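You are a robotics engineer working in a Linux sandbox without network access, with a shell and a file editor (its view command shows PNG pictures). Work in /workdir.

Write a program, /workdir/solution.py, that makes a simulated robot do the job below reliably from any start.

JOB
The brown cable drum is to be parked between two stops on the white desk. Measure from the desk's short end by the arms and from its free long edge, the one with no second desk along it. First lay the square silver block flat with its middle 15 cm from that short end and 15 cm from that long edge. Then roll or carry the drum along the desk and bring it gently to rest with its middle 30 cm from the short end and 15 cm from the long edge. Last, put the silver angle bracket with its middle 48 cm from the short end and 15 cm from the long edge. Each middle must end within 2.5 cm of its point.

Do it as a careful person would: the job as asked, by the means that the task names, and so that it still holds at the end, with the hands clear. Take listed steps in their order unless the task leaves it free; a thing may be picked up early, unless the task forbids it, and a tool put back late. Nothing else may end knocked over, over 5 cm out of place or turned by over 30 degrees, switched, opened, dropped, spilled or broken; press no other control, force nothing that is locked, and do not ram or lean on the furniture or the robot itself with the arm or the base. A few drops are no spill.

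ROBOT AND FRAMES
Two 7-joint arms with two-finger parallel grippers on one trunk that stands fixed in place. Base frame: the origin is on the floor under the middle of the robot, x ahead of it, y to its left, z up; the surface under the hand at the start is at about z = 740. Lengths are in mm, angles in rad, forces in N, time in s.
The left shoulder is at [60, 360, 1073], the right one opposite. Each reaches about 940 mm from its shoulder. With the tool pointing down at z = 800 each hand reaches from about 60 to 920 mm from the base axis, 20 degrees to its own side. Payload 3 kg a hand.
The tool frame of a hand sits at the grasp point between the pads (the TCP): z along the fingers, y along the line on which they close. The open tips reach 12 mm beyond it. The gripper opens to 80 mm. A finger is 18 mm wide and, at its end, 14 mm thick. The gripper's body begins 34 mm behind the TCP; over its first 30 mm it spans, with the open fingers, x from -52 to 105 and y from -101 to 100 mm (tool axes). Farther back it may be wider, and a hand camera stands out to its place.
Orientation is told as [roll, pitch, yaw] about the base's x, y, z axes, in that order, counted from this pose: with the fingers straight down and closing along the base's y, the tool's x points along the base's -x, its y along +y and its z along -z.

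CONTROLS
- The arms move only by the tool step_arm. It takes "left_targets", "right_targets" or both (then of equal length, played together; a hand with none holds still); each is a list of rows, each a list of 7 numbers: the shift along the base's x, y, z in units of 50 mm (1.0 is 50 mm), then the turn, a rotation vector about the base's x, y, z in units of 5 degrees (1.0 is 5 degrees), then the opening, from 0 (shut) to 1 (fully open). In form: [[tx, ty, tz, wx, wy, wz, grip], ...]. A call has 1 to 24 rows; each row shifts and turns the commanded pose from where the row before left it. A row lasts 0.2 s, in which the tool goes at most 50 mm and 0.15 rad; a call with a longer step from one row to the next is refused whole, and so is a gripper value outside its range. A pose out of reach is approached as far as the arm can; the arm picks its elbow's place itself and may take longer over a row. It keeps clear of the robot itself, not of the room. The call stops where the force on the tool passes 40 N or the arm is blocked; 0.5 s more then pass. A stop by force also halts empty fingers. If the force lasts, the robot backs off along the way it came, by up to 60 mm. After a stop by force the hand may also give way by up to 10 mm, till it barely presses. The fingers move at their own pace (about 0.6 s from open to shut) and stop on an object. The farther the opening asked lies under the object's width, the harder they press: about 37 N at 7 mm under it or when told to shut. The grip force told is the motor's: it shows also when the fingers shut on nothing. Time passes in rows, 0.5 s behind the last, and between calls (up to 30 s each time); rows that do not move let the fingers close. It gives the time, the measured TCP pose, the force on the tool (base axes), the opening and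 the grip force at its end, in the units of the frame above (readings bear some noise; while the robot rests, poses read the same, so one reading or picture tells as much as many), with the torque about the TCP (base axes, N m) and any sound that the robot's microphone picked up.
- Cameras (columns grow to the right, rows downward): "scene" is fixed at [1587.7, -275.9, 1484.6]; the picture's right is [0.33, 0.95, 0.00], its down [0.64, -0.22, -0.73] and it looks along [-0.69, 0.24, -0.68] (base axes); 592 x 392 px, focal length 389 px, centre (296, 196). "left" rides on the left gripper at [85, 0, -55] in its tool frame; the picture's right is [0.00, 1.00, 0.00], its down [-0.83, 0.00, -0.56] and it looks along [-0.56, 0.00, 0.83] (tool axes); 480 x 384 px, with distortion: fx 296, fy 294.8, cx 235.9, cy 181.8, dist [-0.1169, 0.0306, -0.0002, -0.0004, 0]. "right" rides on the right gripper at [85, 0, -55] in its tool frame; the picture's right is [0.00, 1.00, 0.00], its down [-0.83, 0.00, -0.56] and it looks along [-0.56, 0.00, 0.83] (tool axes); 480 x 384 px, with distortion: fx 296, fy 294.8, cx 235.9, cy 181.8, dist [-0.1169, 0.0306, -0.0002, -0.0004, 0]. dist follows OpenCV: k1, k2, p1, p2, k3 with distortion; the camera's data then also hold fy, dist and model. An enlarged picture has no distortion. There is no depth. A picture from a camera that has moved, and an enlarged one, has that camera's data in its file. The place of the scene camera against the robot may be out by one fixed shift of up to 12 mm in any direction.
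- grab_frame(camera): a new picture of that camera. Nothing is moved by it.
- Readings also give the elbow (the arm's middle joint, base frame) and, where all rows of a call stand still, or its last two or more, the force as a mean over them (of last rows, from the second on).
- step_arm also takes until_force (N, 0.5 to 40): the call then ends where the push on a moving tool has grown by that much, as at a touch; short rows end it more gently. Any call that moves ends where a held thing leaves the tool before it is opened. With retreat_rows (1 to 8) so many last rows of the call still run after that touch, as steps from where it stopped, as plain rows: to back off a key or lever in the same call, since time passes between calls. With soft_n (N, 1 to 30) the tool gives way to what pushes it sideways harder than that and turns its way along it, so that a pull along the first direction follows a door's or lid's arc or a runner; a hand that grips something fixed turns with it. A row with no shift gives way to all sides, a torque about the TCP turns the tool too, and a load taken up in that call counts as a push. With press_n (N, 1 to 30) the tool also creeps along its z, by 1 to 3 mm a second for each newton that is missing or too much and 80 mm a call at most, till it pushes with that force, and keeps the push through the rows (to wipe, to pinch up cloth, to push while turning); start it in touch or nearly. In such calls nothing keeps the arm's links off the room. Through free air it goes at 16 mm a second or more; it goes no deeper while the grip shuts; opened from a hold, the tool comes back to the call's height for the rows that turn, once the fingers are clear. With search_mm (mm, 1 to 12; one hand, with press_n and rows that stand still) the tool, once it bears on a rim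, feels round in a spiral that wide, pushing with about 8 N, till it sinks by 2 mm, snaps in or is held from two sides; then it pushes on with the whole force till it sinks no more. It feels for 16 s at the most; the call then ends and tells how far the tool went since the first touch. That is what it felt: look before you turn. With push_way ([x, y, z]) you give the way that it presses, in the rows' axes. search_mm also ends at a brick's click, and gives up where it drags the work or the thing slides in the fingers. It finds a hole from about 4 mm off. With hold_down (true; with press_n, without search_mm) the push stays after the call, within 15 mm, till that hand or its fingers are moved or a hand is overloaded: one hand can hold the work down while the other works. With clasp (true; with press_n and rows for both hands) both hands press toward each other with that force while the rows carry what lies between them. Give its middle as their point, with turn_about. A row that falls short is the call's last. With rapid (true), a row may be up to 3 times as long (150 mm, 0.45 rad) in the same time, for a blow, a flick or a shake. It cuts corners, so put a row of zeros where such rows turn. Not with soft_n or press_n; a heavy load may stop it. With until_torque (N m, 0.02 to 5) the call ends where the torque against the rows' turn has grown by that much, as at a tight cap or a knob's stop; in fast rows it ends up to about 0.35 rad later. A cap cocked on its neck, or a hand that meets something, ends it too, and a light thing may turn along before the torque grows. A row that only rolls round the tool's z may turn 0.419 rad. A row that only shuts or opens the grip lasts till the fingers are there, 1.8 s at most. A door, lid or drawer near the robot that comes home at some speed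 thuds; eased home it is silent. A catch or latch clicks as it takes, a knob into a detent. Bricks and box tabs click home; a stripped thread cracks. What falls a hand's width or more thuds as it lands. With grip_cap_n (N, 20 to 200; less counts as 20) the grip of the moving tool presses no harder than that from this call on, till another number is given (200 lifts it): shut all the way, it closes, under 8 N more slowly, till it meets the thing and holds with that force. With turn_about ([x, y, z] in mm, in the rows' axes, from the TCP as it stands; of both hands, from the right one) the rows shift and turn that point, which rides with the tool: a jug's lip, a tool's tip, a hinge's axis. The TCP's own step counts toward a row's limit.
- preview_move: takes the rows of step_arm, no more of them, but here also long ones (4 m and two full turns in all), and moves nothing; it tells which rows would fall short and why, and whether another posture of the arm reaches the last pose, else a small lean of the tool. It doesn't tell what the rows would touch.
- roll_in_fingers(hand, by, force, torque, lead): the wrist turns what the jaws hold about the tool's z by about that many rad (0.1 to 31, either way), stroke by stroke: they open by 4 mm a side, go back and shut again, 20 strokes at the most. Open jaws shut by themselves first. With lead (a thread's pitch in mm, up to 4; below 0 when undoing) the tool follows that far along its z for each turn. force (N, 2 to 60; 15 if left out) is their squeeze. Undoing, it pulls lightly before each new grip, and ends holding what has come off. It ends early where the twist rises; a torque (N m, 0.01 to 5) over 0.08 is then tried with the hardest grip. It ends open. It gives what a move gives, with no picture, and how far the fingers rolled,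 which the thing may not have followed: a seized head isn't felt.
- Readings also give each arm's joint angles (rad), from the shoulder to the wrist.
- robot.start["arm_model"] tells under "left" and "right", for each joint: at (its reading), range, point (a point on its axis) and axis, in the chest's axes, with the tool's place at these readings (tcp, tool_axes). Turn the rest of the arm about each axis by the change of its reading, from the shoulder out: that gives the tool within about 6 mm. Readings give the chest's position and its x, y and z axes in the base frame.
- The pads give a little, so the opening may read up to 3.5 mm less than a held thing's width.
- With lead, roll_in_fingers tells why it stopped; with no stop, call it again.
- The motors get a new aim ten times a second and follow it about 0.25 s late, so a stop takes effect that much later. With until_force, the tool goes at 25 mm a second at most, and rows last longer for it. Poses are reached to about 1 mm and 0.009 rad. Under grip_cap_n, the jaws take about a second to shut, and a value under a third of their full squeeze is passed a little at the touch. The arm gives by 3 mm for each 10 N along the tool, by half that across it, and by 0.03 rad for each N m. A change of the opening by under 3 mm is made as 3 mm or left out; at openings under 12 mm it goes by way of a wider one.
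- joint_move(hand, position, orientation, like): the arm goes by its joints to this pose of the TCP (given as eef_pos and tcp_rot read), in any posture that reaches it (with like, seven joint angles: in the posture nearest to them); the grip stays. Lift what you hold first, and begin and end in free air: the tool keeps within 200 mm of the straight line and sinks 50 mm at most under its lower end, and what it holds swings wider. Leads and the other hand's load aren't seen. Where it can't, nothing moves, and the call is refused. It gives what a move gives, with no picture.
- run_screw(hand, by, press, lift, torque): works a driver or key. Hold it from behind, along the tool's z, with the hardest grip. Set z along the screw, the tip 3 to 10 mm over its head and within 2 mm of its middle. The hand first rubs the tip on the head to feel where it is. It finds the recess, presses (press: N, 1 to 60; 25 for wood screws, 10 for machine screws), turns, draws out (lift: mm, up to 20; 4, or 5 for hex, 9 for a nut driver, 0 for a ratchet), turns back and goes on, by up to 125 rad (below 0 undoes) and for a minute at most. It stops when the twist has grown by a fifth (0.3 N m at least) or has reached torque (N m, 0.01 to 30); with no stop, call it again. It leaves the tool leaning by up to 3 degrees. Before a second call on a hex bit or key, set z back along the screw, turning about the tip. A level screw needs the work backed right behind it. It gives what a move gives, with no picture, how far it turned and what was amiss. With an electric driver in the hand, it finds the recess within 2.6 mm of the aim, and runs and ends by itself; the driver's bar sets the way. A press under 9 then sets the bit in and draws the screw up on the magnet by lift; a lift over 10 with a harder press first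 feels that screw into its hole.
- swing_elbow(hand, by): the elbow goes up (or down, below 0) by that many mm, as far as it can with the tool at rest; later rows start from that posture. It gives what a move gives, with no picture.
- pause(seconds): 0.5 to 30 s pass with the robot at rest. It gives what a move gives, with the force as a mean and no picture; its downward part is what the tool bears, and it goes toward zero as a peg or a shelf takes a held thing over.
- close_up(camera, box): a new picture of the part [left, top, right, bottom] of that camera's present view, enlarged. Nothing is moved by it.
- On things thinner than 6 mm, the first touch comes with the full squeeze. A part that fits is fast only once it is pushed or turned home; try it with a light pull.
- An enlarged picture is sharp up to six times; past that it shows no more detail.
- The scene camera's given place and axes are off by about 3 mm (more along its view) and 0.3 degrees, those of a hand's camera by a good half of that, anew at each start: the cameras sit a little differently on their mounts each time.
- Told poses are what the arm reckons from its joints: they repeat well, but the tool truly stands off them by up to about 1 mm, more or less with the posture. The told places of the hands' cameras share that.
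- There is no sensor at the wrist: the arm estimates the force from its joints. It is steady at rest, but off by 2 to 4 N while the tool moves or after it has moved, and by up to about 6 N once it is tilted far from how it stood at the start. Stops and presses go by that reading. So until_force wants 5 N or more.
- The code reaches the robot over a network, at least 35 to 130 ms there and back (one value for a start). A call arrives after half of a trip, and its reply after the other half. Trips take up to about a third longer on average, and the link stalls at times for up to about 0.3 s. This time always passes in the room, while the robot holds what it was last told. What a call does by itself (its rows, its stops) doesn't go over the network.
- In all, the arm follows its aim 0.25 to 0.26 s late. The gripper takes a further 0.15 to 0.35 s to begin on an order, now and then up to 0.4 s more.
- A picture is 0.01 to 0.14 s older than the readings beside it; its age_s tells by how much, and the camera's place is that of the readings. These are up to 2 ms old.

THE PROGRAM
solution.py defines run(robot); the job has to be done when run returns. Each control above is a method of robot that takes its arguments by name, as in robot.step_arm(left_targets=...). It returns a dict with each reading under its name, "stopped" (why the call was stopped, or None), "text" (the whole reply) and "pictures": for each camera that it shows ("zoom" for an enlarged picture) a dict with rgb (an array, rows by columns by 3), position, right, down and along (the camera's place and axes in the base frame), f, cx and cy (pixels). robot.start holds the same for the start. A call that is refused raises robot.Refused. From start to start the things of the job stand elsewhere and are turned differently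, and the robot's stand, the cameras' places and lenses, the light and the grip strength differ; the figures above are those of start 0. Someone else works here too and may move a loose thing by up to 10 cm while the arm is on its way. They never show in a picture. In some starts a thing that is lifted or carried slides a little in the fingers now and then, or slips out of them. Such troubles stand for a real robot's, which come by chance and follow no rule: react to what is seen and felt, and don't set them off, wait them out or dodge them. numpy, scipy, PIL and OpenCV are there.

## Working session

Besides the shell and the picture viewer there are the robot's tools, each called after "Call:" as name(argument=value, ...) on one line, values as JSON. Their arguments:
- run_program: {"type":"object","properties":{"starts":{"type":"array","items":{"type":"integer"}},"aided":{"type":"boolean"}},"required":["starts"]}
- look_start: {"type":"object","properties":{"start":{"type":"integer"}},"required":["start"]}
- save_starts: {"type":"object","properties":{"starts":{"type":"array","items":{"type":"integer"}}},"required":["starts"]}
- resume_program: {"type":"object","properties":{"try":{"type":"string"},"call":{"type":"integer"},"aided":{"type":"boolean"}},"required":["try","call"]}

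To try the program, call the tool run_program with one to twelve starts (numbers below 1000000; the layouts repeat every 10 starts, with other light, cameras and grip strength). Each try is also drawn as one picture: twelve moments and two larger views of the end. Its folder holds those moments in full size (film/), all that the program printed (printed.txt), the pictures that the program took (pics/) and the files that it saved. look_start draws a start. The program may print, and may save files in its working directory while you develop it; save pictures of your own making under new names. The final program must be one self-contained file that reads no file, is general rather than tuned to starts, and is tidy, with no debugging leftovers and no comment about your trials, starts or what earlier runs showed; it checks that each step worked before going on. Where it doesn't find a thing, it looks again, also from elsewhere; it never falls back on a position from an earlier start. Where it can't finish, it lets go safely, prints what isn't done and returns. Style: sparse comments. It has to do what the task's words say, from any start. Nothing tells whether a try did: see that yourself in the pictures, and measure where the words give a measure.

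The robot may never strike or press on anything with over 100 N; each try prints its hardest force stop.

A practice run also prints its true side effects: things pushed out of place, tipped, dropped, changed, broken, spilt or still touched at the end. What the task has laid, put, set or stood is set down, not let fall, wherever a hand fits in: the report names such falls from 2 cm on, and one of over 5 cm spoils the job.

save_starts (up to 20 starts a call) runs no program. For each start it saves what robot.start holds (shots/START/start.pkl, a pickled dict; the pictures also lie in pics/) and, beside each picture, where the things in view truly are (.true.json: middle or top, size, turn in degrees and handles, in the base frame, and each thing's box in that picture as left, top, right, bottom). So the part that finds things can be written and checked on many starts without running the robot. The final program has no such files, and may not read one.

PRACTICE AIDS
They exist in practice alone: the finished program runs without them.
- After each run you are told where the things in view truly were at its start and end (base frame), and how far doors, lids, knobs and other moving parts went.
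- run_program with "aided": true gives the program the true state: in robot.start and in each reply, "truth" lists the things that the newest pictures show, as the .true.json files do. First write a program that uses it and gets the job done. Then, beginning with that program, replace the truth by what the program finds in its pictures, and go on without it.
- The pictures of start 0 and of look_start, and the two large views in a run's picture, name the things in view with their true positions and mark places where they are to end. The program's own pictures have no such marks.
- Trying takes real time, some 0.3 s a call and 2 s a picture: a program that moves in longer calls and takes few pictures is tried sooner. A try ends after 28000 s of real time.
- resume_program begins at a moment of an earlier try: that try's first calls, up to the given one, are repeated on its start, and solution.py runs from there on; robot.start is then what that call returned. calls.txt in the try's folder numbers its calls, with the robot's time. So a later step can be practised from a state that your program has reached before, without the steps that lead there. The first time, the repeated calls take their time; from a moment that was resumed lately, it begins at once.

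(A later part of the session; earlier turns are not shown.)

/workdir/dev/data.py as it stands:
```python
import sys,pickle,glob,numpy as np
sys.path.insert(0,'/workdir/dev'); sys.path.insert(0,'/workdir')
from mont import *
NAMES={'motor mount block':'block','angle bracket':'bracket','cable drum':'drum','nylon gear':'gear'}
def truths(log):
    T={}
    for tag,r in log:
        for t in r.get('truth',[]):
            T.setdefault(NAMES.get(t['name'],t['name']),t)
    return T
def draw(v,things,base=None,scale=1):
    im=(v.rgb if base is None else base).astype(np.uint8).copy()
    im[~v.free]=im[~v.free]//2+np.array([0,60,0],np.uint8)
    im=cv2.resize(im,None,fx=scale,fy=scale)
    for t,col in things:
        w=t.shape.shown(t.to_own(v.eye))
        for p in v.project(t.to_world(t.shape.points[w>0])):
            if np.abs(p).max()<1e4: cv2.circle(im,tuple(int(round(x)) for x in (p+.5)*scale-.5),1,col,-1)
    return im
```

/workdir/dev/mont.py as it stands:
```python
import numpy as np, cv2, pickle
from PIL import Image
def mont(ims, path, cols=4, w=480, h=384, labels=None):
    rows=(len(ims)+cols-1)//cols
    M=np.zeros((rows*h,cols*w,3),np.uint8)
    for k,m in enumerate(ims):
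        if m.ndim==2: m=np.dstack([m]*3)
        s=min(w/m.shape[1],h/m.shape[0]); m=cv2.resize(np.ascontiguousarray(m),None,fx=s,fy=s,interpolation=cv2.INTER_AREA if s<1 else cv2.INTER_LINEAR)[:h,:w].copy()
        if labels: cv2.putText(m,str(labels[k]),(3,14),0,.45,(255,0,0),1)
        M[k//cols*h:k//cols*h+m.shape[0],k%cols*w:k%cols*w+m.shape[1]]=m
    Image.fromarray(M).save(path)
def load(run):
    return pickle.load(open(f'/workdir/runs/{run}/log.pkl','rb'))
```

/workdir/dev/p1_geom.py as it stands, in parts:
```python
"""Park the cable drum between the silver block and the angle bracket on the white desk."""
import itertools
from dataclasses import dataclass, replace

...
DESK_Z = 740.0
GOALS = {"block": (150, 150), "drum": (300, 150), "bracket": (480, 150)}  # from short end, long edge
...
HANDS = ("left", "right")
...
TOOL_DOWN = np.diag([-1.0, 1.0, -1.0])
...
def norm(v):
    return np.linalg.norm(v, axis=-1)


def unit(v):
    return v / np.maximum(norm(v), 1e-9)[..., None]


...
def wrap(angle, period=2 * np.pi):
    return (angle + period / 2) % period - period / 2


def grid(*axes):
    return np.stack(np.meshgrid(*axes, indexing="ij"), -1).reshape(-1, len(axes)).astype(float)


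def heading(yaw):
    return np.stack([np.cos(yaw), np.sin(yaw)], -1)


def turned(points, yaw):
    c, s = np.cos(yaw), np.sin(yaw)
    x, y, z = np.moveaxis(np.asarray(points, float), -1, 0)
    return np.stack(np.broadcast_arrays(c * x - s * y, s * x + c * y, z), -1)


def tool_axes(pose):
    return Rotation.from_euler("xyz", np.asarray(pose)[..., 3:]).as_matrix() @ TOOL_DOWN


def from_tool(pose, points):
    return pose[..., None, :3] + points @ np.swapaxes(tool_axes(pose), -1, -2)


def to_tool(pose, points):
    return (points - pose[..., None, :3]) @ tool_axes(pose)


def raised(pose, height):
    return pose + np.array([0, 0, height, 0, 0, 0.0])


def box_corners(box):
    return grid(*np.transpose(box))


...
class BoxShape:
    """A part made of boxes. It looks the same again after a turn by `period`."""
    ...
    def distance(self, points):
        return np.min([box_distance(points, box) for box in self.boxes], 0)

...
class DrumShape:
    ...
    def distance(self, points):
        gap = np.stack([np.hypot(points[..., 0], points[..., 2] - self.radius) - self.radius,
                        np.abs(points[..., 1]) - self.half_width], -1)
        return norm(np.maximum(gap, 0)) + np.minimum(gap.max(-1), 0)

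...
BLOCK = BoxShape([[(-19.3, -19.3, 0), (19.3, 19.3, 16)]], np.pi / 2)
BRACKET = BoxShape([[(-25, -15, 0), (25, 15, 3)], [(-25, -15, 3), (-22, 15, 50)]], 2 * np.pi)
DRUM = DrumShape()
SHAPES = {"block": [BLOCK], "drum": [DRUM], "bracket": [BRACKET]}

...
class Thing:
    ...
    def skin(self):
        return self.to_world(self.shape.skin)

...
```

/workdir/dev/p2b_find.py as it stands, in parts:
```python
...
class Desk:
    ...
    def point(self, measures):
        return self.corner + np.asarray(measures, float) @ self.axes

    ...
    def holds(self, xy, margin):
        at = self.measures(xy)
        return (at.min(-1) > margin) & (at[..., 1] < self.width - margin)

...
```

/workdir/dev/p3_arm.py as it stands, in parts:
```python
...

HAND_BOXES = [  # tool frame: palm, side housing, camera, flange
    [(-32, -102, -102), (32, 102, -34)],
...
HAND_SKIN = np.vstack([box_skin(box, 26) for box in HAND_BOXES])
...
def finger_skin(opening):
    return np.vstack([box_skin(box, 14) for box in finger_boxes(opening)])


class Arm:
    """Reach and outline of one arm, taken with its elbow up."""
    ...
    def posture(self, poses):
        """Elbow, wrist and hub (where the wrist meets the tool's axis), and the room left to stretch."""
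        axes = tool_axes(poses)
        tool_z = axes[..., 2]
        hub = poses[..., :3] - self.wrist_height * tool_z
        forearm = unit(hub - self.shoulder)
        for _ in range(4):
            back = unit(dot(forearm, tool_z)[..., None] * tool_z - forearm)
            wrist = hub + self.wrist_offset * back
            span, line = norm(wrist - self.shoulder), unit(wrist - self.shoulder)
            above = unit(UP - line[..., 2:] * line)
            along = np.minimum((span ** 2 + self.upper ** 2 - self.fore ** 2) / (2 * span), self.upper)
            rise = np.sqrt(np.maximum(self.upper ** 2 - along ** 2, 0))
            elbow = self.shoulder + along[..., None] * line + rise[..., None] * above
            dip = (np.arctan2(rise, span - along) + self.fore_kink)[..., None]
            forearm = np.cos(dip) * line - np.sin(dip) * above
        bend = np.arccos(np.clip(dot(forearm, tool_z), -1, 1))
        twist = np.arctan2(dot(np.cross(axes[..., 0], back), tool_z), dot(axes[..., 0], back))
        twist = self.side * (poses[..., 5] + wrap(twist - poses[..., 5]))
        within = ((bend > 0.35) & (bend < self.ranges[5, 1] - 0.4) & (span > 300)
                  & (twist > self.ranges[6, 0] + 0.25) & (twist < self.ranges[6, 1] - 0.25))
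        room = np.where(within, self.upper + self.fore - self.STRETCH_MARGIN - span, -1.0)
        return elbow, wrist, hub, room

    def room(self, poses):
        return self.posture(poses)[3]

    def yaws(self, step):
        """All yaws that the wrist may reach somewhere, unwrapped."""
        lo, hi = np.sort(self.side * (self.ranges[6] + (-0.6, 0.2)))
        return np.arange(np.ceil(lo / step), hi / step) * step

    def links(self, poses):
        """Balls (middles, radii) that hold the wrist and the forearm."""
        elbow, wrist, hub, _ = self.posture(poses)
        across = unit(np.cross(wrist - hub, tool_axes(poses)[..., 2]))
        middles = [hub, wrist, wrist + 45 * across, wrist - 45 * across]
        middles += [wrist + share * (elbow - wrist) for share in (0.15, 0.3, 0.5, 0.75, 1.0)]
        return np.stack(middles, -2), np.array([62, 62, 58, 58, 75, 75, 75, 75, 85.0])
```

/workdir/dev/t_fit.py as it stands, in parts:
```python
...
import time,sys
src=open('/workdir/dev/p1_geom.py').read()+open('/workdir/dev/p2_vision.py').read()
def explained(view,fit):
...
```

```bash
cd /workdir/dev; python3 - <<'EOF'
s=open('p3_arm.py').read()
s=s.replace('''        room = np.where(within, self.upper + self.fore - self.STRETCH_MARGIN - span, -1.0)
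        return elbow, wrist, hub, room

    def room(self, poses):
        return self.posture(poses)[3]

    def yaws(self, step):
        """All yaws that the wrist may reach somewhere, unwrapped."""
        lo, hi = np.sort(self.side * (self.ranges[6] + (-0.6, 0.2)))
        return np.arange(np.ceil(lo / step), hi / step) * step
''','''        return elbow, wrist, hub, self.upper + self.fore - self.STRETCH_MARGIN - span, within

    def room(self, poses):
        """How far the arm could still stretch; negative where the pose is not to be had."""
        *_, room, within = self.posture(poses)
        apart = norm(poses[..., :2] - PARK[:2] * (1, -self.side)) > 300
        return np.where(within & apart, room, -1.0)

    def drawn_in(self, poses):
        """The poses, moved towards the shoulder as far as it takes to reach them."""
        poses = poses.copy()
        short = np.maximum(4 - self.posture(poses)[3], 0)
        poses[..., :2] += 1.2 * short[..., None] * unit(self.shoulder[:2] - poses[..., :2])
        return poses

    def above(self, poses):
        return self.drawn_in(np.maximum(poses, [-np.inf, -np.inf, CRUISE_Z] + [-np.inf] * 3))
''')
s=s.replace("elbow, wrist, hub, _ = self.posture(poses)","elbow, wrist, hub, *_ = self.posture(poses)")
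s=s.replace('''and the room left to stretch."""''','''stretch left, joints in range."""''')
s=s.replace('''HAND_BOXES = [''','''CRUISE_Z = DESK_Z + 260  # an empty hand passes over the drum at this height
PARK = np.array([400, 480, DESK_Z + 410, 0, 0, 0])  # of the left hand; the right one mirrors it
HAND_BOXES = [''',1)
s=s.rstrip('\n')+'''

    def clearance(self, poses, opening, obstacles, load=()):
        """Least distance (up to 40 mm) of arm, hand and load from the obstacles, and of the hand from the desk."""
        points = from_tool(poses, np.vstack([HAND_SKIN, finger_skin(opening), np.reshape(load, (-1, 3))]))
        middles, radii = self.links(poses)
        least = np.minimum(points[:, :len(HAND_SKIN), 2].min(1) - DESK_Z + 5, 40)
        for thing in obstacles:
            near = ((np.abs(points[..., :2] - thing.xy).max(-1) < thing.shape.radius + 45)
                    & (points[..., 2] < DESK_Z + thing.shape.height + 40))
            np.minimum.at(least, np.nonzero(near)[0], thing.distance(points[near]))
            least = np.minimum(least, (thing.distance(middles) - radii).min(1))
        return least


'''
open('p3_arm.py','w').write(s)
s=open('p1_geom.py').read()
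s=s.replace('''SHAPES = {"block": [BLOCK], "drum": [DRUM], "bracket": [BRACKET]}''','''OTHER = BoxShape([[(-32, -32, 0), (32, 32, 22)]], np.pi / 2)  # stands in for whatever else lies about
SHAPES = {"block": BLOCK, "drum": DRUM, "bracket": BRACKET}''')
s=s.replace("import itertools\n","import heapq\nimport itertools\n")
s=s.replace('''def box_corners(box):''','''def backed_off(pose, distance):
    """The pose drawn back along the fingers, within the upright plane between the pads."""
    pose = pose.copy()
    pose[..., :3] -= distance * tool_axes(pose * (1, 1, 1, 0, 1, 1))[..., 2]
    return pose


def between(start, end, count):
    return start + np.multiply.outer(np.linspace(0, 1, count), end - start)


def travel(start, end):
    """Length of a move, with a turn counted as the way of the hand's rim."""
    step = end - start
    return norm(step[..., :3]) + 110 * norm(step[..., 3:])


def box_corners(box):''')
open('p1_geom.py','w').write(s)
EOF
cat > p4_plan.py <<'EOF'
# ---------------------------------------------------------------- planning

APPROACH = 55.0  # straight run-in along the fingers
LIFT = 25.0  # a load travels this high, so that it comes to no harm if it slips
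LEAST_GAP, ROUTE_GAP = 9.0, 25.0


@dataclass(frozen=True)
class Grip:
    pose: np.ndarray  # in the thing's own frame
    opening: float
    widths: tuple  # range of the opening with the thing in the fingers
    cost: float

    def on(self, foot, yaws):
        poses = np.tile(self.pose, (len(yaws), 1))
        poses[:, :3] = turned(self.pose[:3], yaws) + foot
        poses[:, 5] += yaws
        return poses


def block_grips():
    for turn, pitch in np.radians(grid(range(0, 360, 15), range(-30, 41, 10))):
        skew = abs(wrap(turn, np.pi / 2))
        height = 12 * np.cos(pitch) + 9 * abs(np.sin(pitch)) + 2.5
        pose = np.r_[6 * np.sin(pitch) * heading(turn), height, 0, pitch, turn]
        if skew < 0.1:
            yield Grip(pose, 66, (35, 44), 2.5 * abs(pitch))
        else:
            yield Grip(pose, 78, (35, 59), 2.5 * abs(pitch) + 2.5 + skew)


def bracket_grips():
    """The upright leg, taken by its edges or by its faces."""
    for quarter, pitch in grid(range(4), np.radians(range(-30, 41, 10))):
        pose = np.array([-23.5, 0, 27, 0, pitch, quarter * np.pi / 2])
        if quarter % 2:
            yield Grip(pose, 36, (1.2, 7), 2.5 * abs(pitch))
        else:
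            yield Grip(pose, 56, (25, 33), 2.5 * abs(pitch) + 0.8)


def drum_grips():
    """Across both flanges near the top; a small roll gains reach and is taken out in the air."""
    for turn, pitch, roll in np.radians(grid((0, 180), range(-40, 41, 10), range(-12, 13, 4))):
        lean = np.clip(pitch, -0.35, 0.35)
        out = (DRUM.radius - 27) / np.cos(lean)
        place = np.r_[out * np.sin(pitch - lean) * heading(turn), DRUM.radius + out * np.cos(pitch - lean)]
        yield Grip(np.r_[place, roll, pitch, turn], 80, (59, 70), 3.0 * abs(pitch) + 14 * abs(roll))


GRIPS = {shape: sorted(grips(), key=lambda grip: grip.cost)
         for shape, grips in ((BLOCK, block_grips), (BRACKET, bracket_grips), (DRUM, drum_grips))}


@dataclass(frozen=True)
class Transfer:
    arm: Arm
    grip: Grip
    source: Thing
    target: Thing
    pick: np.ndarray
    place: np.ndarray
    cost: float
    route: tuple = ()


def access_costs(arm, poses, opening, obstacles):
    """Cost of coming down to each pose and leaving it again; inf where the hand does not fit or reach."""
    ready = backed_off(poses, APPROACH)
    stages = np.concatenate([between(poses, ready, 3), between(ready, arm.above(ready), 6)[1:], [raised(poses, LIFT)]])
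    room = arm.room(stages).min(0)
    costs = np.full(len(poses), np.inf)
    if (room > 0).any():
        gap = arm.clearance(stages[:, room > 0].reshape(-1, 6), opening, obstacles).reshape(len(stages), -1).min(0)
        costs[room > 0] = np.where(gap > LEAST_GAP, (40 - gap) ** 2 / 400, np.inf)
    return costs + np.maximum(25 - room, 0) / 30


def find_route(arm, start, end, opening, obstacles, load, desk):
    """Waypoints that take a load from start to end low over the desk, round things rather than over them."""
    ends = np.array([start, end])
    lo, hi = ends[:, :2].min(0) - 200, ends[:, :2].max(0) + 201
    x, y, lift, share = grid(*[np.arange(a, b, 70) for a, b in zip(lo, hi)], (0, 50), (0, 0.5, 1)).T
    nodes = np.c_[x, y, end[2] + lift, 0 * x + end[3], 0 * x + end[4], start[5] + share * (end[5] - start[5])]
    nodes = np.vstack([nodes[desk.holds(nodes[:, :2], 60)], raised(ends, 50), raised(ends, 200)])
    nodes = nodes[arm.room(nodes) > 0]
    nodes = np.vstack([ends, nodes[arm.clearance(nodes, opening, obstacles, load) > ROUTE_GAP]])
    end_gaps = arm.clearance(ends, opening, obstacles, load)
    if end_gaps.min() < 3:
        return None

    def passable(a, b):
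        poses = between(a, b, int(travel(a, b) / 15) + 2)
        needed = np.minimum(ROUTE_GAP, (end_gaps - 3 + 0.05 * norm(poses[:, None, :2] - ends[:, :2])).min(1))
        return arm.room(poses).min() > -2 and (arm.clearance(poses, opening, obstacles, load) > needed).all()

    ahead, toll = travel(nodes, end), 30 + 4 * np.maximum(nodes[:, 2] - end[2], 0)
    toll[1] = 0
    queue, reached = [(0.0, 0.0, (0,))], set()
    for _ in range(500):
        while queue and queue[0][2][-1] in reached:
            heapq.heappop(queue)
        if not queue:
            break
        _, spent, path = heapq.heappop(queue)
        if len(path) > 1 and not passable(*nodes[list(path[-2:])]):
            continue
        if path[-1] == 1:
            return tuple(nodes[list(path)])
        reached.add(path[-1])
        costs = spent + travel(nodes[path[-1]], nodes) + toll
        for node in set(range(len(nodes))) - reached:
            heapq.heappush(queue, (costs[node] + 1.5 * ahead[node], costs[node], path + (node,)))
    return None


def transfers(arms, thing, xy, obstacles, desk):
    """Ways to take the thing and stand it at xy, cheapest first."""
    shape, found = thing.shape, []
    turns = np.arange(-3 * np.pi, 3 * np.pi, np.pi if shape is DRUM else np.pi / 12)
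    targets = [Thing(shape, *xy, desk.yaw + turn) for turn in turns]
    fits = np.array([all(other.distance(target.skin()).min() > LEAST_GAP for other in obstacles) for target in targets])
    turns, targets = turns[fits], list(itertools.compress(targets, fits))
    for grip, arm in itertools.product(GRIPS[shape] if targets else [], arms):
        if len(found) >= 8 and grip.cost > found[0].cost:
            break
        picks = grip.on(thing.foot, wrap(thing.yaw) + 2 * np.pi * np.arange(-2, 2))
        pick_costs = access_costs(arm, picks, grip.opening, obstacles)
        if np.isinf(pick_costs).all():
            continue
        pick = picks[pick_costs.argmin()]
        places = grip.on(targets[0].foot, desk.yaw + turns) * (1, 1, 1, 0, 1, 1)
        costs = (grip.cost + pick_costs.min() + access_costs(arm, places, grip.opening, obstacles)
                 + 0.1 * abs(pick[5]) + 0.2 * np.abs(places[:, 5] - pick[5]) + 0.5 * np.abs(wrap(turns, np.pi / 2)))
        best = costs.argmin()
        if np.isfinite(costs[best]):
            found.append(Transfer(arm, grip, thing, targets[best], pick, places[best], costs[best]))
            found.sort(key=lambda transfer: transfer.cost)
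    return found


def plan_transfer(arms, thing, xy, obstacles, desk):
    for transfer in transfers(arms, thing, xy, obstacles, desk)[:4]:
        load = to_tool(transfer.place, transfer.target.skin())
        route = find_route(transfer.arm, raised(transfer.pick, LIFT), raised(transfer.place, LIFT),
                           transfer.grip.widths[1], obstacles, load, desk)
        if route:
            return replace(transfer, route=route)
    return None


EOF
cat > t_plan.py <<'EOF'
from data import *
import time,json
exec(''.join(open(f'/workdir/dev/{f}.py').read() for f in ('p1_geom','p2_vision','p2b_find','p3_arm','p4_plan')))
st=pickle.load(open('/workdir/shots/0/start.pkl','rb'))
arms=[Arm(h,st) for h in HANDS]
def layout(s):
    T=truths(load(f'006_start{20+s}'))
    top=T['white desk']; tc=np.array(top['top'][:2])+((-351,-487) if top['yaw']==90 else (-487,351))
    d=Desk(tc,np.array([[0,1.],[1,0]]) if top['yaw']==90 else np.array([[1.,0],[0,-1]]),800)
    th={n:Thing(SHAPES[n],*T[n]['centre'][:2],np.radians(T[n]['yaw']+(90 if n=='bracket' else 0))) for n in SHAPES}
    return d,th,[Thing(OTHER,*T['gear']['centre'][:2])] if 'gear' in T else []
if __name__=='__main__':
  for s in range(10):
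    d,th,others=layout(s)
    for n,g in GOALS.items():
        t0=time.time()
        obs=[t for k,t in th.items() if k!=n]+others
        p=plan_transfer(arms,th[n],d.point(g),obs,d)
        if p:
            print(s,n,p.arm.hand,f'cost {p.cost:.1f} open {p.grip.opening} rpy',np.degrees(p.pick[3:]).round(),'->',np.degrees(p.place[5]).round(),'rel',np.degrees(p.grip.pose[5]).round(),'room',p.arm.room(np.array([p.pick,p.place])).round(),'gap',p.arm.clearance(np.array([p.pick,p.place]),p.grip.opening,obs).round(),[r[:3].astype(int).tolist() for r in p.route[1:-1]],f'{time.time()-t0:.1f}s')
            th[n]=p.target
        else:
            print(s,n,'NONE',f'{time.time()-t0:.1f}s'); th[n]=Thing(SHAPES[n],*d.point(g),d.yaw)
EOF
python3 t_plan.py
```

```text
Traceback (most recent call last):
  File "/workdir/dev/t_plan.py", line 18, in <module>
    p=plan_transfer(arms,th[n],d.point(g),obs,d)
  File "<string>", line 760, in plan_transfer
  File "<string>", line 745, in transfers
  File "<string>", line 688, in access_costs
  File "<string>", line 582, in room
  File "<string>", line 559, in posture
  File "<string>", line 57, in tool_axes
  File "scipy/spatial/transform/_rotation.pyx", line 1428, in scipy.spatial.transform._rotation.Rotation.from_euler
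  File "scipy/spatial/transform/_rotation.pyx", line 541, in scipy.spatial.transform._rotation._format_angles
ValueError: Expected `angles` to be at most 2-dimensional with width equal to number of axes specified, got (9, 4, 3) for shape
```

```bash
cd /workdir/dev; python3 - <<'EOF'
s=open('p1_geom.py').read()
s=s.replace('''    return Rotation.from_euler("xyz", np.asarray(pose)[..., 3:]).as_matrix() @ TOOL_DOWN''','''    turns = Rotation.from_euler("xyz", pose.reshape(-1, 6)[:, 3:]).as_matrix()
    return turns.reshape(pose.shape[:-1] + (3, 3)) @ TOOL_DOWN''')
open('p1_geom.py','w').write(s)
EOF
python3 t_plan.py
```

```text
0 block right cost 0.1 open 66 rpy [  0.   0. -13.] -> -0.0 rel 0.0 room [185. 137.] gap [40. 40.] [] 0.2s
0 drum left cost 0.7 open 80 rpy [  0. -10. -90.] -> -90.0 rel 180.0 room [111.  37.] gap [40. 40.] [] 0.1s
0 bracket left cost 0.5 open 36 rpy [  0.   0. -45.] -> -90.0 rel 90.0 room [180.  76.] gap [40. 30.] [] 0.2s
1 block right cost 0.5 open 66 rpy [ 0.  0. 43.] -> -0.0 rel 90.0 room [116. 148.] gap [29. 40.] [] 0.2s
1 drum right cost 0.8 open 80 rpy [  0. -10.  90.] -> 90.0 rel 0.0 room [ 26. 142.] gap [40. 40.] [] 0.1s
1 bracket left cost 0.5 open 36 rpy [  0.   0. -46.] -> -90.0 rel 270.0 room [194.  74.] gap [40. 30.] [] 0.2s
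2 block left cost 0.7 open 66 rpy [  0.  10. -44.] -> -0.0 rel 270.0 room [135. 252.] gap [40. 40.] [] 0.2s
2 drum right cost 0.0 open 80 rpy [0. 0. 0.] -> 0.0 rel 0.0 room [239. 247.] gap [40. 40.] [] 0.1s
2 bracket right cost 2.0 open 56 rpy [  0. -10.  28.] -> 165.0 rel 0.0 room [24. 40.] gap [40. 35.] [] 0.2s
3 block right cost 0.2 open 66 rpy [  0.   0. -30.] -> -0.0 rel 270.0 room [ 90. 148.] gap [40. 40.] [] 0.2s
3 drum left cost 2.5 open 80 rpy [  0. -30. -90.] -> -90.0 rel 180.0 room [ 5. 22.] gap [40. 40.] [] 0.2s
3 bracket left cost 0.5 open 36 rpy [  0.   0. -21.] -> -90.0 rel 90.0 room [144.  34.] gap [40. 30.] [] 0.2s
4 block left cost 4.0 open 66 rpy [   0.   30. -159.] -> -180.0 rel 0.0 room [228. 285.] gap [13. 26.] [] 0.6s
4 drum left cost 0.0 open 80 rpy [0. 0. 0.] -> 0.0 rel 0.0 room [ 97. 218.] gap [40. 40.] [] 0.1s
4 bracket left cost 2.0 open 36 rpy [  0. -10.  62.] -> -180.0 rel 270.0 room [12. 43.] gap [40. 35.] [[773, 34, 792]] 0.3s
5 block right cost 7.2 open 78 rpy [  0. -20.  -6.] -> -45.0 rel 225.0 room [115. 131.] gap [14. 18.] [[660, 18, 981], [740, -445, 781]] 1.0s
5 drum right cost 0.8 open 80 rpy [  0. -10.  90.] -> 90.0 rel 0.0 room [ 29. 102.] gap [40. 40.] [] 0.1s
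5 bracket left cost 0.8 open 36 rpy [  0. -10. -71.] -> -90.0 rel 270.0 room [180.  22.] gap [40. 40.] [] 0.2s
6 block right cost 1.1 open 66 rpy [  0. -10.  34.] -> 90.0 rel 90.0 room [ 27. 146.] gap [31. 36.] [] 0.3s
6 drum left cost 3.5 open 80 rpy [  4. -30. -90.] -> -90.0 rel 180.0 room [ 4. 22.] gap [40. 40.] [] 0.2s
6 bracket left cost 0.5 open 36 rpy [  0.   0. -35.] -> -90.0 rel 270.0 room [114.  74.] gap [40. 30.] [] 0.2s
7 block right cost 0.3 open 66 rpy [ 0.  0. 67.] -> 90.0 rel 0.0 room [149. 148.] gap [36. 40.] [] 0.2s
7 drum right cost 0.6 open 80 rpy [ 0.  0. 90.] -> 90.0 rel 0.0 room [ 25. 135.] gap [40. 40.] [] 0.1s
7 bracket left cost 0.5 open 36 rpy [  0.   0. -51.] -> -90.0 rel 270.0 room [125.  74.] gap [40. 30.] [] 0.2s
8 block left cost 0.5 open 66 rpy [  0.  10. -10.] -> -0.0 rel 90.0 room [122. 288.] gap [39. 40.] [] 0.2s
8 drum right cost 0.0 open 80 rpy [0. 0. 0.] -> 0.0 rel 0.0 room [ 46. 217.] gap [40. 40.] [] 0.1s
8 bracket left cost 2.4 open 36 rpy [  0. -10. -54.] -> -150.0 rel 90.0 room [32. 25.] gap [35. 22.] [[714, 60, 792]] 0.2s
9 block right cost 0.6 open 66 rpy [ 0. 10. 10.] -> -0.0 rel 180.0 room [203. 250.] gap [32. 40.] [] 0.2s
9 drum right cost 0.3 open 80 rpy [0. 0. 0.] -> 0.0 rel 0.0 room [ 29. 185.] gap [40. 40.] [[523, -160, 934]] 0.2s
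9 bracket right cost 2.4 open 56 rpy [  0. -10. 154.] -> 150.0 rel 0.0 room [109.   8.] gap [40. 38.] [] 0.4s
```

```bash
cd /workdir/dev && wc -l *.py && cat p1_geom.py p2_vision.py
```

```text
   14 common.py
   19 data.py
   31 exp_base.py
   13 mont.py
  218 p1_geom.py
  153 p2_vision.py
  147 p2b_find.py
   99 p3_arm.py
  152 p4_plan.py
   35 t_arm.py
   21 t_d2.py
   18 t_d3.py
   17 t_d4.py
   37 t_desk.py
   29 t_fit.py
   23 t_plan.py
   13 t_vis.py
 1039 total
"""Park the cable drum between the silver block and the angle bracket on the white desk."""
import heapq
import itertools
from dataclasses import dataclass, replace

import cv2
import numpy as np
from scipy import ndimage
from scipy.spatial.transform import Rotation

DESK_Z = 740.0
GOALS = {"block": (150, 150), "drum": (300, 150), "bracket": (480, 150)}  # from short end, long edge
TOLERANCE = 25.0
HANDS = ("left", "right")
UP = np.array([0.0, 0.0, 1.0])
TOOL_DOWN = np.diag([-1.0, 1.0, -1.0])


class Trouble(Exception):
    """A step did not work out."""


# ---------------------------------------------------------------- geometry
# A pose is [x, y, z, roll, pitch, yaw]; most functions also take arrays of poses.

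def norm(v):
    return np.linalg.norm(v, axis=-1)


def unit(v):
    return v / np.maximum(norm(v), 1e-9)[..., None]


def dot(a, b):
    return np.sum(a * b, axis=-1)


def wrap(angle, period=2 * np.pi):
    return (angle + period / 2) % period - period / 2


def grid(*axes):
    return np.stack(np.meshgrid(*axes, indexing="ij"), -1).reshape(-1, len(axes)).astype(float)


def heading(yaw):
    return np.stack([np.cos(yaw), np.sin(yaw)], -1)


def turned(points, yaw):
    c, s = np.cos(yaw), np.sin(yaw)
    x, y, z = np.moveaxis(np.asarray(points, float), -1, 0)
    return np.stack(np.broadcast_arrays(c * x - s * y, s * x + c * y, z), -1)


def tool_axes(pose):
    turns = Rotation.from_euler("xyz", pose.reshape(-1, 6)[:, 3:]).as_matrix()
    return turns.reshape(pose.shape[:-1] + (3, 3)) @ TOOL_DOWN


def from_tool(pose, points):
    return pose[..., None, :3] + points @ np.swapaxes(tool_axes(pose), -1, -2)


def to_tool(pose, points):
    return (points - pose[..., None, :3]) @ tool_axes(pose)


def raised(pose, height):
    return pose + np.array([0, 0, height, 0, 0, 0.0])


def backed_off(pose, distance):
    """The pose drawn back along the fingers, within the upright plane between the pads."""
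    pose = pose.copy()
    pose[..., :3] -= distance * tool_axes(pose * (1, 1, 1, 0, 1, 1))[..., 2]
    return pose


def between(start, end, count):
    return start + np.multiply.outer(np.linspace(0, 1, count), end - start)


def travel(start, end):
    """Length of a move, with a turn counted as the way of the hand's rim."""
    step = end - start
    return norm(step[..., :3]) + 110 * norm(step[..., 3:])


def box_corners(box):
    return grid(*np.transpose(box))


def box_skin(box, spacing):
    lo, hi = np.array(box, float)
    points = grid(*[np.linspace(a, b, int(np.ceil((b - a) / spacing)) + 1) for a, b in zip(lo, hi)])
    return points[(np.isclose(points, lo) | np.isclose(points, hi)).any(1)]


def box_distance(points, box):
    lo, hi = np.array(box, float)
    gap = np.maximum(lo - points, points - hi)
    return norm(np.maximum(gap, 0)) + np.minimum(gap.max(-1), 0)


# ---------------------------------------------------------------- the things
# Own frames: the origin is on the desk under the thing's middle, z is up.

class BoxShape:
    """A part made of boxes. It looks the same again after a turn by `period`."""

    channel, search_step = "grey", 2.5

    def __init__(self, boxes, period):
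        self.boxes, self.period = np.array(boxes, float), period
        self.skin = np.vstack([box_skin(box, 15) for box in self.boxes])
        self.height = self.skin[:, 2].max()
        self.radius = norm(self.skin[:, :2]).max()
        self.points, self.tangents = self._edges()

    def distance(self, points):
        return np.min([box_distance(points, box) for box in self.boxes], 0)

    def _edges(self):
        points, tangents = [], []
        for box in self.boxes:
            for a, b in itertools.combinations(box_corners(box), 2):
                if np.count_nonzero(a != b) == 1 and norm(b - a) > 5:
                    n = int(round(norm(b - a) / 5))
                    points += list(a + np.outer((np.arange(n) + 0.5) / n, b - a))
                    tangents += [unit(b - a)] * n
        points, first = np.unique(np.round(points, 3), axis=0, return_index=True)
        return points, np.array(tangents)[first]

    def shown(self, eye):
        """Weight of each edge point as seen from `eye`: 0 if hidden, less where it meets the desk."""
        way = eye - self.points
        way = np.where(np.abs(way) < 1e-6, 1e-6, way)
        weight = np.where(self.points[:, 2] < 0.5, 0.3, 1.0)
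        for lo, hi in self.boxes:
            a, b = (lo + 0.05 - self.points) / way, (hi - 0.05 - self.points) / way
            enter, leave = np.minimum(a, b).max(1), np.maximum(a, b).min(1)
            weight = weight * ~((enter < leave) & (leave > 0))
        return weight


class DrumShape:
    """Two flanges on a core, standing on their rims; it rolls along its own x."""

    channel, search_step, period = "brown", 7.0, np.pi
    radius, half_width, flange, height = 98.0, 32.0, 4.0, 196.0

    def __init__(self):
        inner = self.half_width - self.flange
        angle, y = grid(np.arange(40) * np.pi / 20, (-self.half_width, -inner, inner, self.half_width)).T
        self.outward = np.stack([np.cos(angle), 0 * y, np.sin(angle)], 1)
        self.facing = np.outer(np.sign(y) * np.where(np.abs(y) > inner, 1, -1), (0, 1, 0))
        self.tangents = np.cross(self.outward, (0, 1, 0))
        self.points = (self.radius - 1) * self.outward + np.outer(y, (0, 1, 0)) + self.radius * UP
        self.skin = np.vstack([k * self.radius * self.outward[::m] + np.outer(y[::m], (0, 1, 0))
                               for k, m in ((1, 1), (0.6, 3))]) + self.radius * UP

    def distance(self, points):
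        gap = np.stack([np.hypot(points[..., 0], points[..., 2] - self.radius) - self.radius,
                        np.abs(points[..., 1]) - self.half_width], -1)
        return norm(np.maximum(gap, 0)) + np.minimum(gap.max(-1), 0)

    def shown(self, eye):
        """The flanges' outlines, less what the other flange covers."""
        way = eye - self.points
        outline = dot(way, self.outward) * dot(way, self.facing) < 0
        other = -np.sign(self.points[:, 1]) * self.half_width
        share = (other - self.points[:, 1]) / np.where(np.abs(way[:, 1]) < 1e-6, 1e-6, way[:, 1])
        crossing = self.points + share[:, None] * way
        covered = (np.hypot(crossing[:, 0], crossing[:, 2] - self.radius) < self.radius) & (share < 1)
        return 1.0 * (outline & ~(covered & (share > 0)))


BLOCK = BoxShape([[(-19.3, -19.3, 0), (19.3, 19.3, 16)]], np.pi / 2)
BRACKET = BoxShape([[(-25, -15, 0), (25, 15, 3)], [(-25, -15, 3), (-22, 15, 50)]], 2 * np.pi)
DRUM = DrumShape()
OTHER = BoxShape([[(-32, -32, 0), (32, 32, 22)]], np.pi / 2)  # stands in for whatever else lies about
SHAPES = {"block": BLOCK, "drum": DRUM, "bracket": BRACKET}


@dataclass(frozen=True)
class Thing:
    shape: object
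    x: float
    y: float
    yaw: float = 0.0
    score: float = 0.0

    @property
    def xy(self):
        return np.array([self.x, self.y])

    @property
    def foot(self):
        return np.array([self.x, self.y, DESK_Z])

    @property
    def middle(self):
        return self.foot + self.shape.height / 2 * UP

    def to_world(self, points):
        return turned(points, self.yaw) + self.foot

    def to_own(self, points):
        return turned(points - self.foot, -self.yaw)

    def skin(self):
        return self.to_world(self.shape.skin)

    def distance(self, points):
        return self.shape.distance(self.to_own(points))


# ---------------------------------------------------------------- pictures

class Camera:
    def __init__(self, picture):
        self.eye = np.array(picture["position"], float)
        self.axes = np.array([picture["right"], picture["down"], picture["along"]], float)
        self.focal = np.array([picture["f"], picture.get("fy", picture["f"])], float)
        self.centre = np.array([picture["cx"], picture["cy"]], float)
        self.k1, self.k2 = picture.get("dist", (0, 0))[:2]
        self.size = np.array(np.shape(picture["rgb"])[1::-1])

    def _stretch(self, xy):
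        r2 = np.minimum(dot(xy, xy), 2.0)[..., None]
        return 1 + self.k1 * r2 + self.k2 * r2 ** 2

    def pixels(self, local):
        xy = local[..., :2] / np.maximum(local[..., 2:], 1.0)
        return xy * self._stretch(xy) * self.focal + self.centre

    def project(self, points):
        return self.pixels((points - self.eye) @ self.axes.T)

    def on_plane(self, pixels, z=DESK_Z):
        xy = seen = (pixels - self.centre) / self.focal
        for _ in range(8):
            xy = seen / self._stretch(xy)
        ray = xy @ self.axes[:2] + self.axes[2]
        return self.eye + ray * (z - self.eye[2]) / np.minimum(ray[..., 2:], -1e-3)

    def px_per_mm(self, point):
        return self.focal[0] / max((point - self.eye) @ self.axes[2], 30.0)

    def outline(self, points, grow=0):
        """Mask of the pixels that the hull of these points covers."""
        mask = np.zeros(self.size[::-1], np.uint8)
        points = points[(points - self.eye) @ self.axes[2] > 10]
        if len(points) > 2:
            hull = cv2.convexHull(np.clip(self.project(points), -2e4, 2e4).astype(np.int32))
            cv2.fillConvexPoly(mask, hull, 1)
            cv2.polylines(mask, [hull], True, 1, 1 + 2 * int(grow))
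        return mask > 0


def sample(image, pixels):
    flat = pixels.reshape(-1, pixels.shape[-2], 2).astype(np.float32)
    values = [cv2.remap(image, flat[i:i + 30000], None, cv2.INTER_LINEAR) for i in range(0, len(flat), 30000)]
    return np.concatenate(values).reshape(pixels.shape[:-1] + image.shape[2:])


def blur(image, sigma):
    return cv2.GaussianBlur(image, (0, 0), sigma)


def gradient(image, sigma):
    smooth = blur(image, sigma)
    return np.dstack([cv2.Sobel(smooth, cv2.CV_32F, 1, 0), cv2.Sobel(smooth, cv2.CV_32F, 0, 1)]) / 8


def thin_edges(image):
    """Crispness of the edges along their crests, and the direction towards the higher side."""
    slope = gradient(image, 1.0)
    size, way = norm(slope), unit(slope)
    here = np.dstack(np.meshgrid(np.arange(size.shape[1]), np.arange(size.shape[0])))
    crest = (size >= sample(size, here + way)) & (size > sample(size, here - way))
    return crest * np.maximum(size - norm(gradient(image, 4.0)), 0), way


class View(Camera):
    """A picture, with the pixels that the robot itself covers masked out."""

    def __init__(self, picture, robot_parts=()):
        super().__init__(picture)
        self.rgb = np.asarray(picture["rgb"], np.float32)
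        self.free = np.zeros(self.size[::-1], bool)
        self.free[2:-2, 2:-2] = True
        for part in robot_parts:
            self.free &= ~self.outline(part, grow=4)
        self.grey = np.log(self.rgb.mean(2) + 20)
        smooth = blur(self.rgb, 1.0)
        self.tint = (smooth[..., 0] - smooth[..., 2]) / (smooth.sum(2) + 40)
        self._fields = {}

    def edges_on_plane(self, least, z=DESK_Z, mask=True):
        """Edge pixels laid on a level plane: places, normals to the bright side, lengths, crispness."""
        crisp, way = thin_edges(self.grey)
        keep = (crisp > least) & self.free & mask
        pixels, way = np.argwhere(keep)[:, ::-1].astype(float), way[keep]
        place = self.on_plane(pixels, z)[:, :2]
        run = self.on_plane(pixels + way[:, ::-1] * (1, -1), z)[:, :2] - place
        normal = unit(run[:, ::-1] * (1, -1))
        normal *= np.sign(dot(normal, self.on_plane(pixels + way, z)[:, :2] - place))[:, None]
        return place, normal, norm(run), crisp[keep]

    def edge_field(self, channel, sigma):
        """Edges as doubled-angle vectors, spread by sigma; a clean line peaks at 1."""
        if channel not in self._fields:
            if channel == "brown":
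                image, floor = self.rgb[..., 0] - self.rgb[..., 2], 2.5
            else:
                image, floor = self.grey, 0.008
            crisp, way = thin_edges(image)
            floor = max(floor, 2.5 * np.median(crisp[crisp > 0]))
            weight = self.free * crisp ** 2 / (crisp ** 2 + floor ** 2)
            self._fields[channel] = (weight[..., None] * doubled(way)).astype(np.float32)
        return blur(self._fields[channel], sigma) * np.float32(sigma * np.sqrt(2 * np.pi))


def doubled(way):
    x, y = way[..., 0], way[..., 1]
    return np.stack([x * x - y * y, 2 * x * y], -1)


# ---------------------------------------------------------------- fitting shapes to edges

def edge_scores(view, shape, places, yaws, slack):
    """Share of the shape's edges found within `slack` mm, for each yaw and place."""
    feet = np.c_[places, np.full(len(places), DESK_Z)]
    middle = feet.mean(0)
    field = view.edge_field(shape.channel, max(0.8, slack * view.px_per_mm(middle + shape.height / 2 * UP)))
    field = np.dstack([field, view.free.astype(np.float32)])
    scores = []
    for yaw in yaws:
        weight = shape.shown(turned(view.eye - middle, -yaw))
        points, tangents = (turned(v[weight > 0], yaw) for v in (shape.points, shape.tangents))
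        run = view.project(middle + points + tangents) - view.project(middle + points)
        weight = weight[weight > 0] * norm(run)
        found = sample(field, view.project(feet[:, None] + points))
        match = np.clip(-dot(found[..., :2], doubled(unit(run))), 0, 1) * found[..., 2]
        scores.append(match @ weight / np.maximum(found[..., 2] @ weight, 0.6 * weight.sum() + 1e-6))
    return np.array(scores)


def fit_shape(views, shape, xy, reach, yaw=None):
    """The best place for the shape within `reach` of xy, from coarse to fine."""
    def search(around, offsets, yaws, slack, keep):
        places = around + grid(offsets, offsets)
        scores = np.mean([edge_scores(view, shape, places, yaws, slack) for view in views], 0)
        cube = scores.reshape(len(yaws), len(offsets), len(offsets))
        peaks = np.flatnonzero(cube == ndimage.maximum_filter(cube, 3, mode=("wrap", "nearest", "nearest")))
        best = peaks[np.argsort(-scores.flat[peaks])[:keep]]
        return [Thing(shape, *places[i % len(places)], yaws[i // len(places)], scores.flat[i]) for i in best]

    step, turn = shape.search_step, np.radians(7.5)
    yaws = np.arange(0, shape.period - 1e-6, turn) if yaw is None else yaw + turn * np.arange(-2, 3)
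    fits = []
    for fit in search(np.asarray(xy), np.arange(-reach, reach + step / 2, step), yaws, 0.7 * step, 4):
        for scale in (0.4, 0.15):
            steps = np.arange(-3, 4) * scale
            fit, = search(fit.xy, steps * step, fit.yaw + steps * turn, (0.2 + 0.5 * scale) * step, 1)
        fits.append(fit)
    return max(fits, key=lambda fit: fit.score)
```

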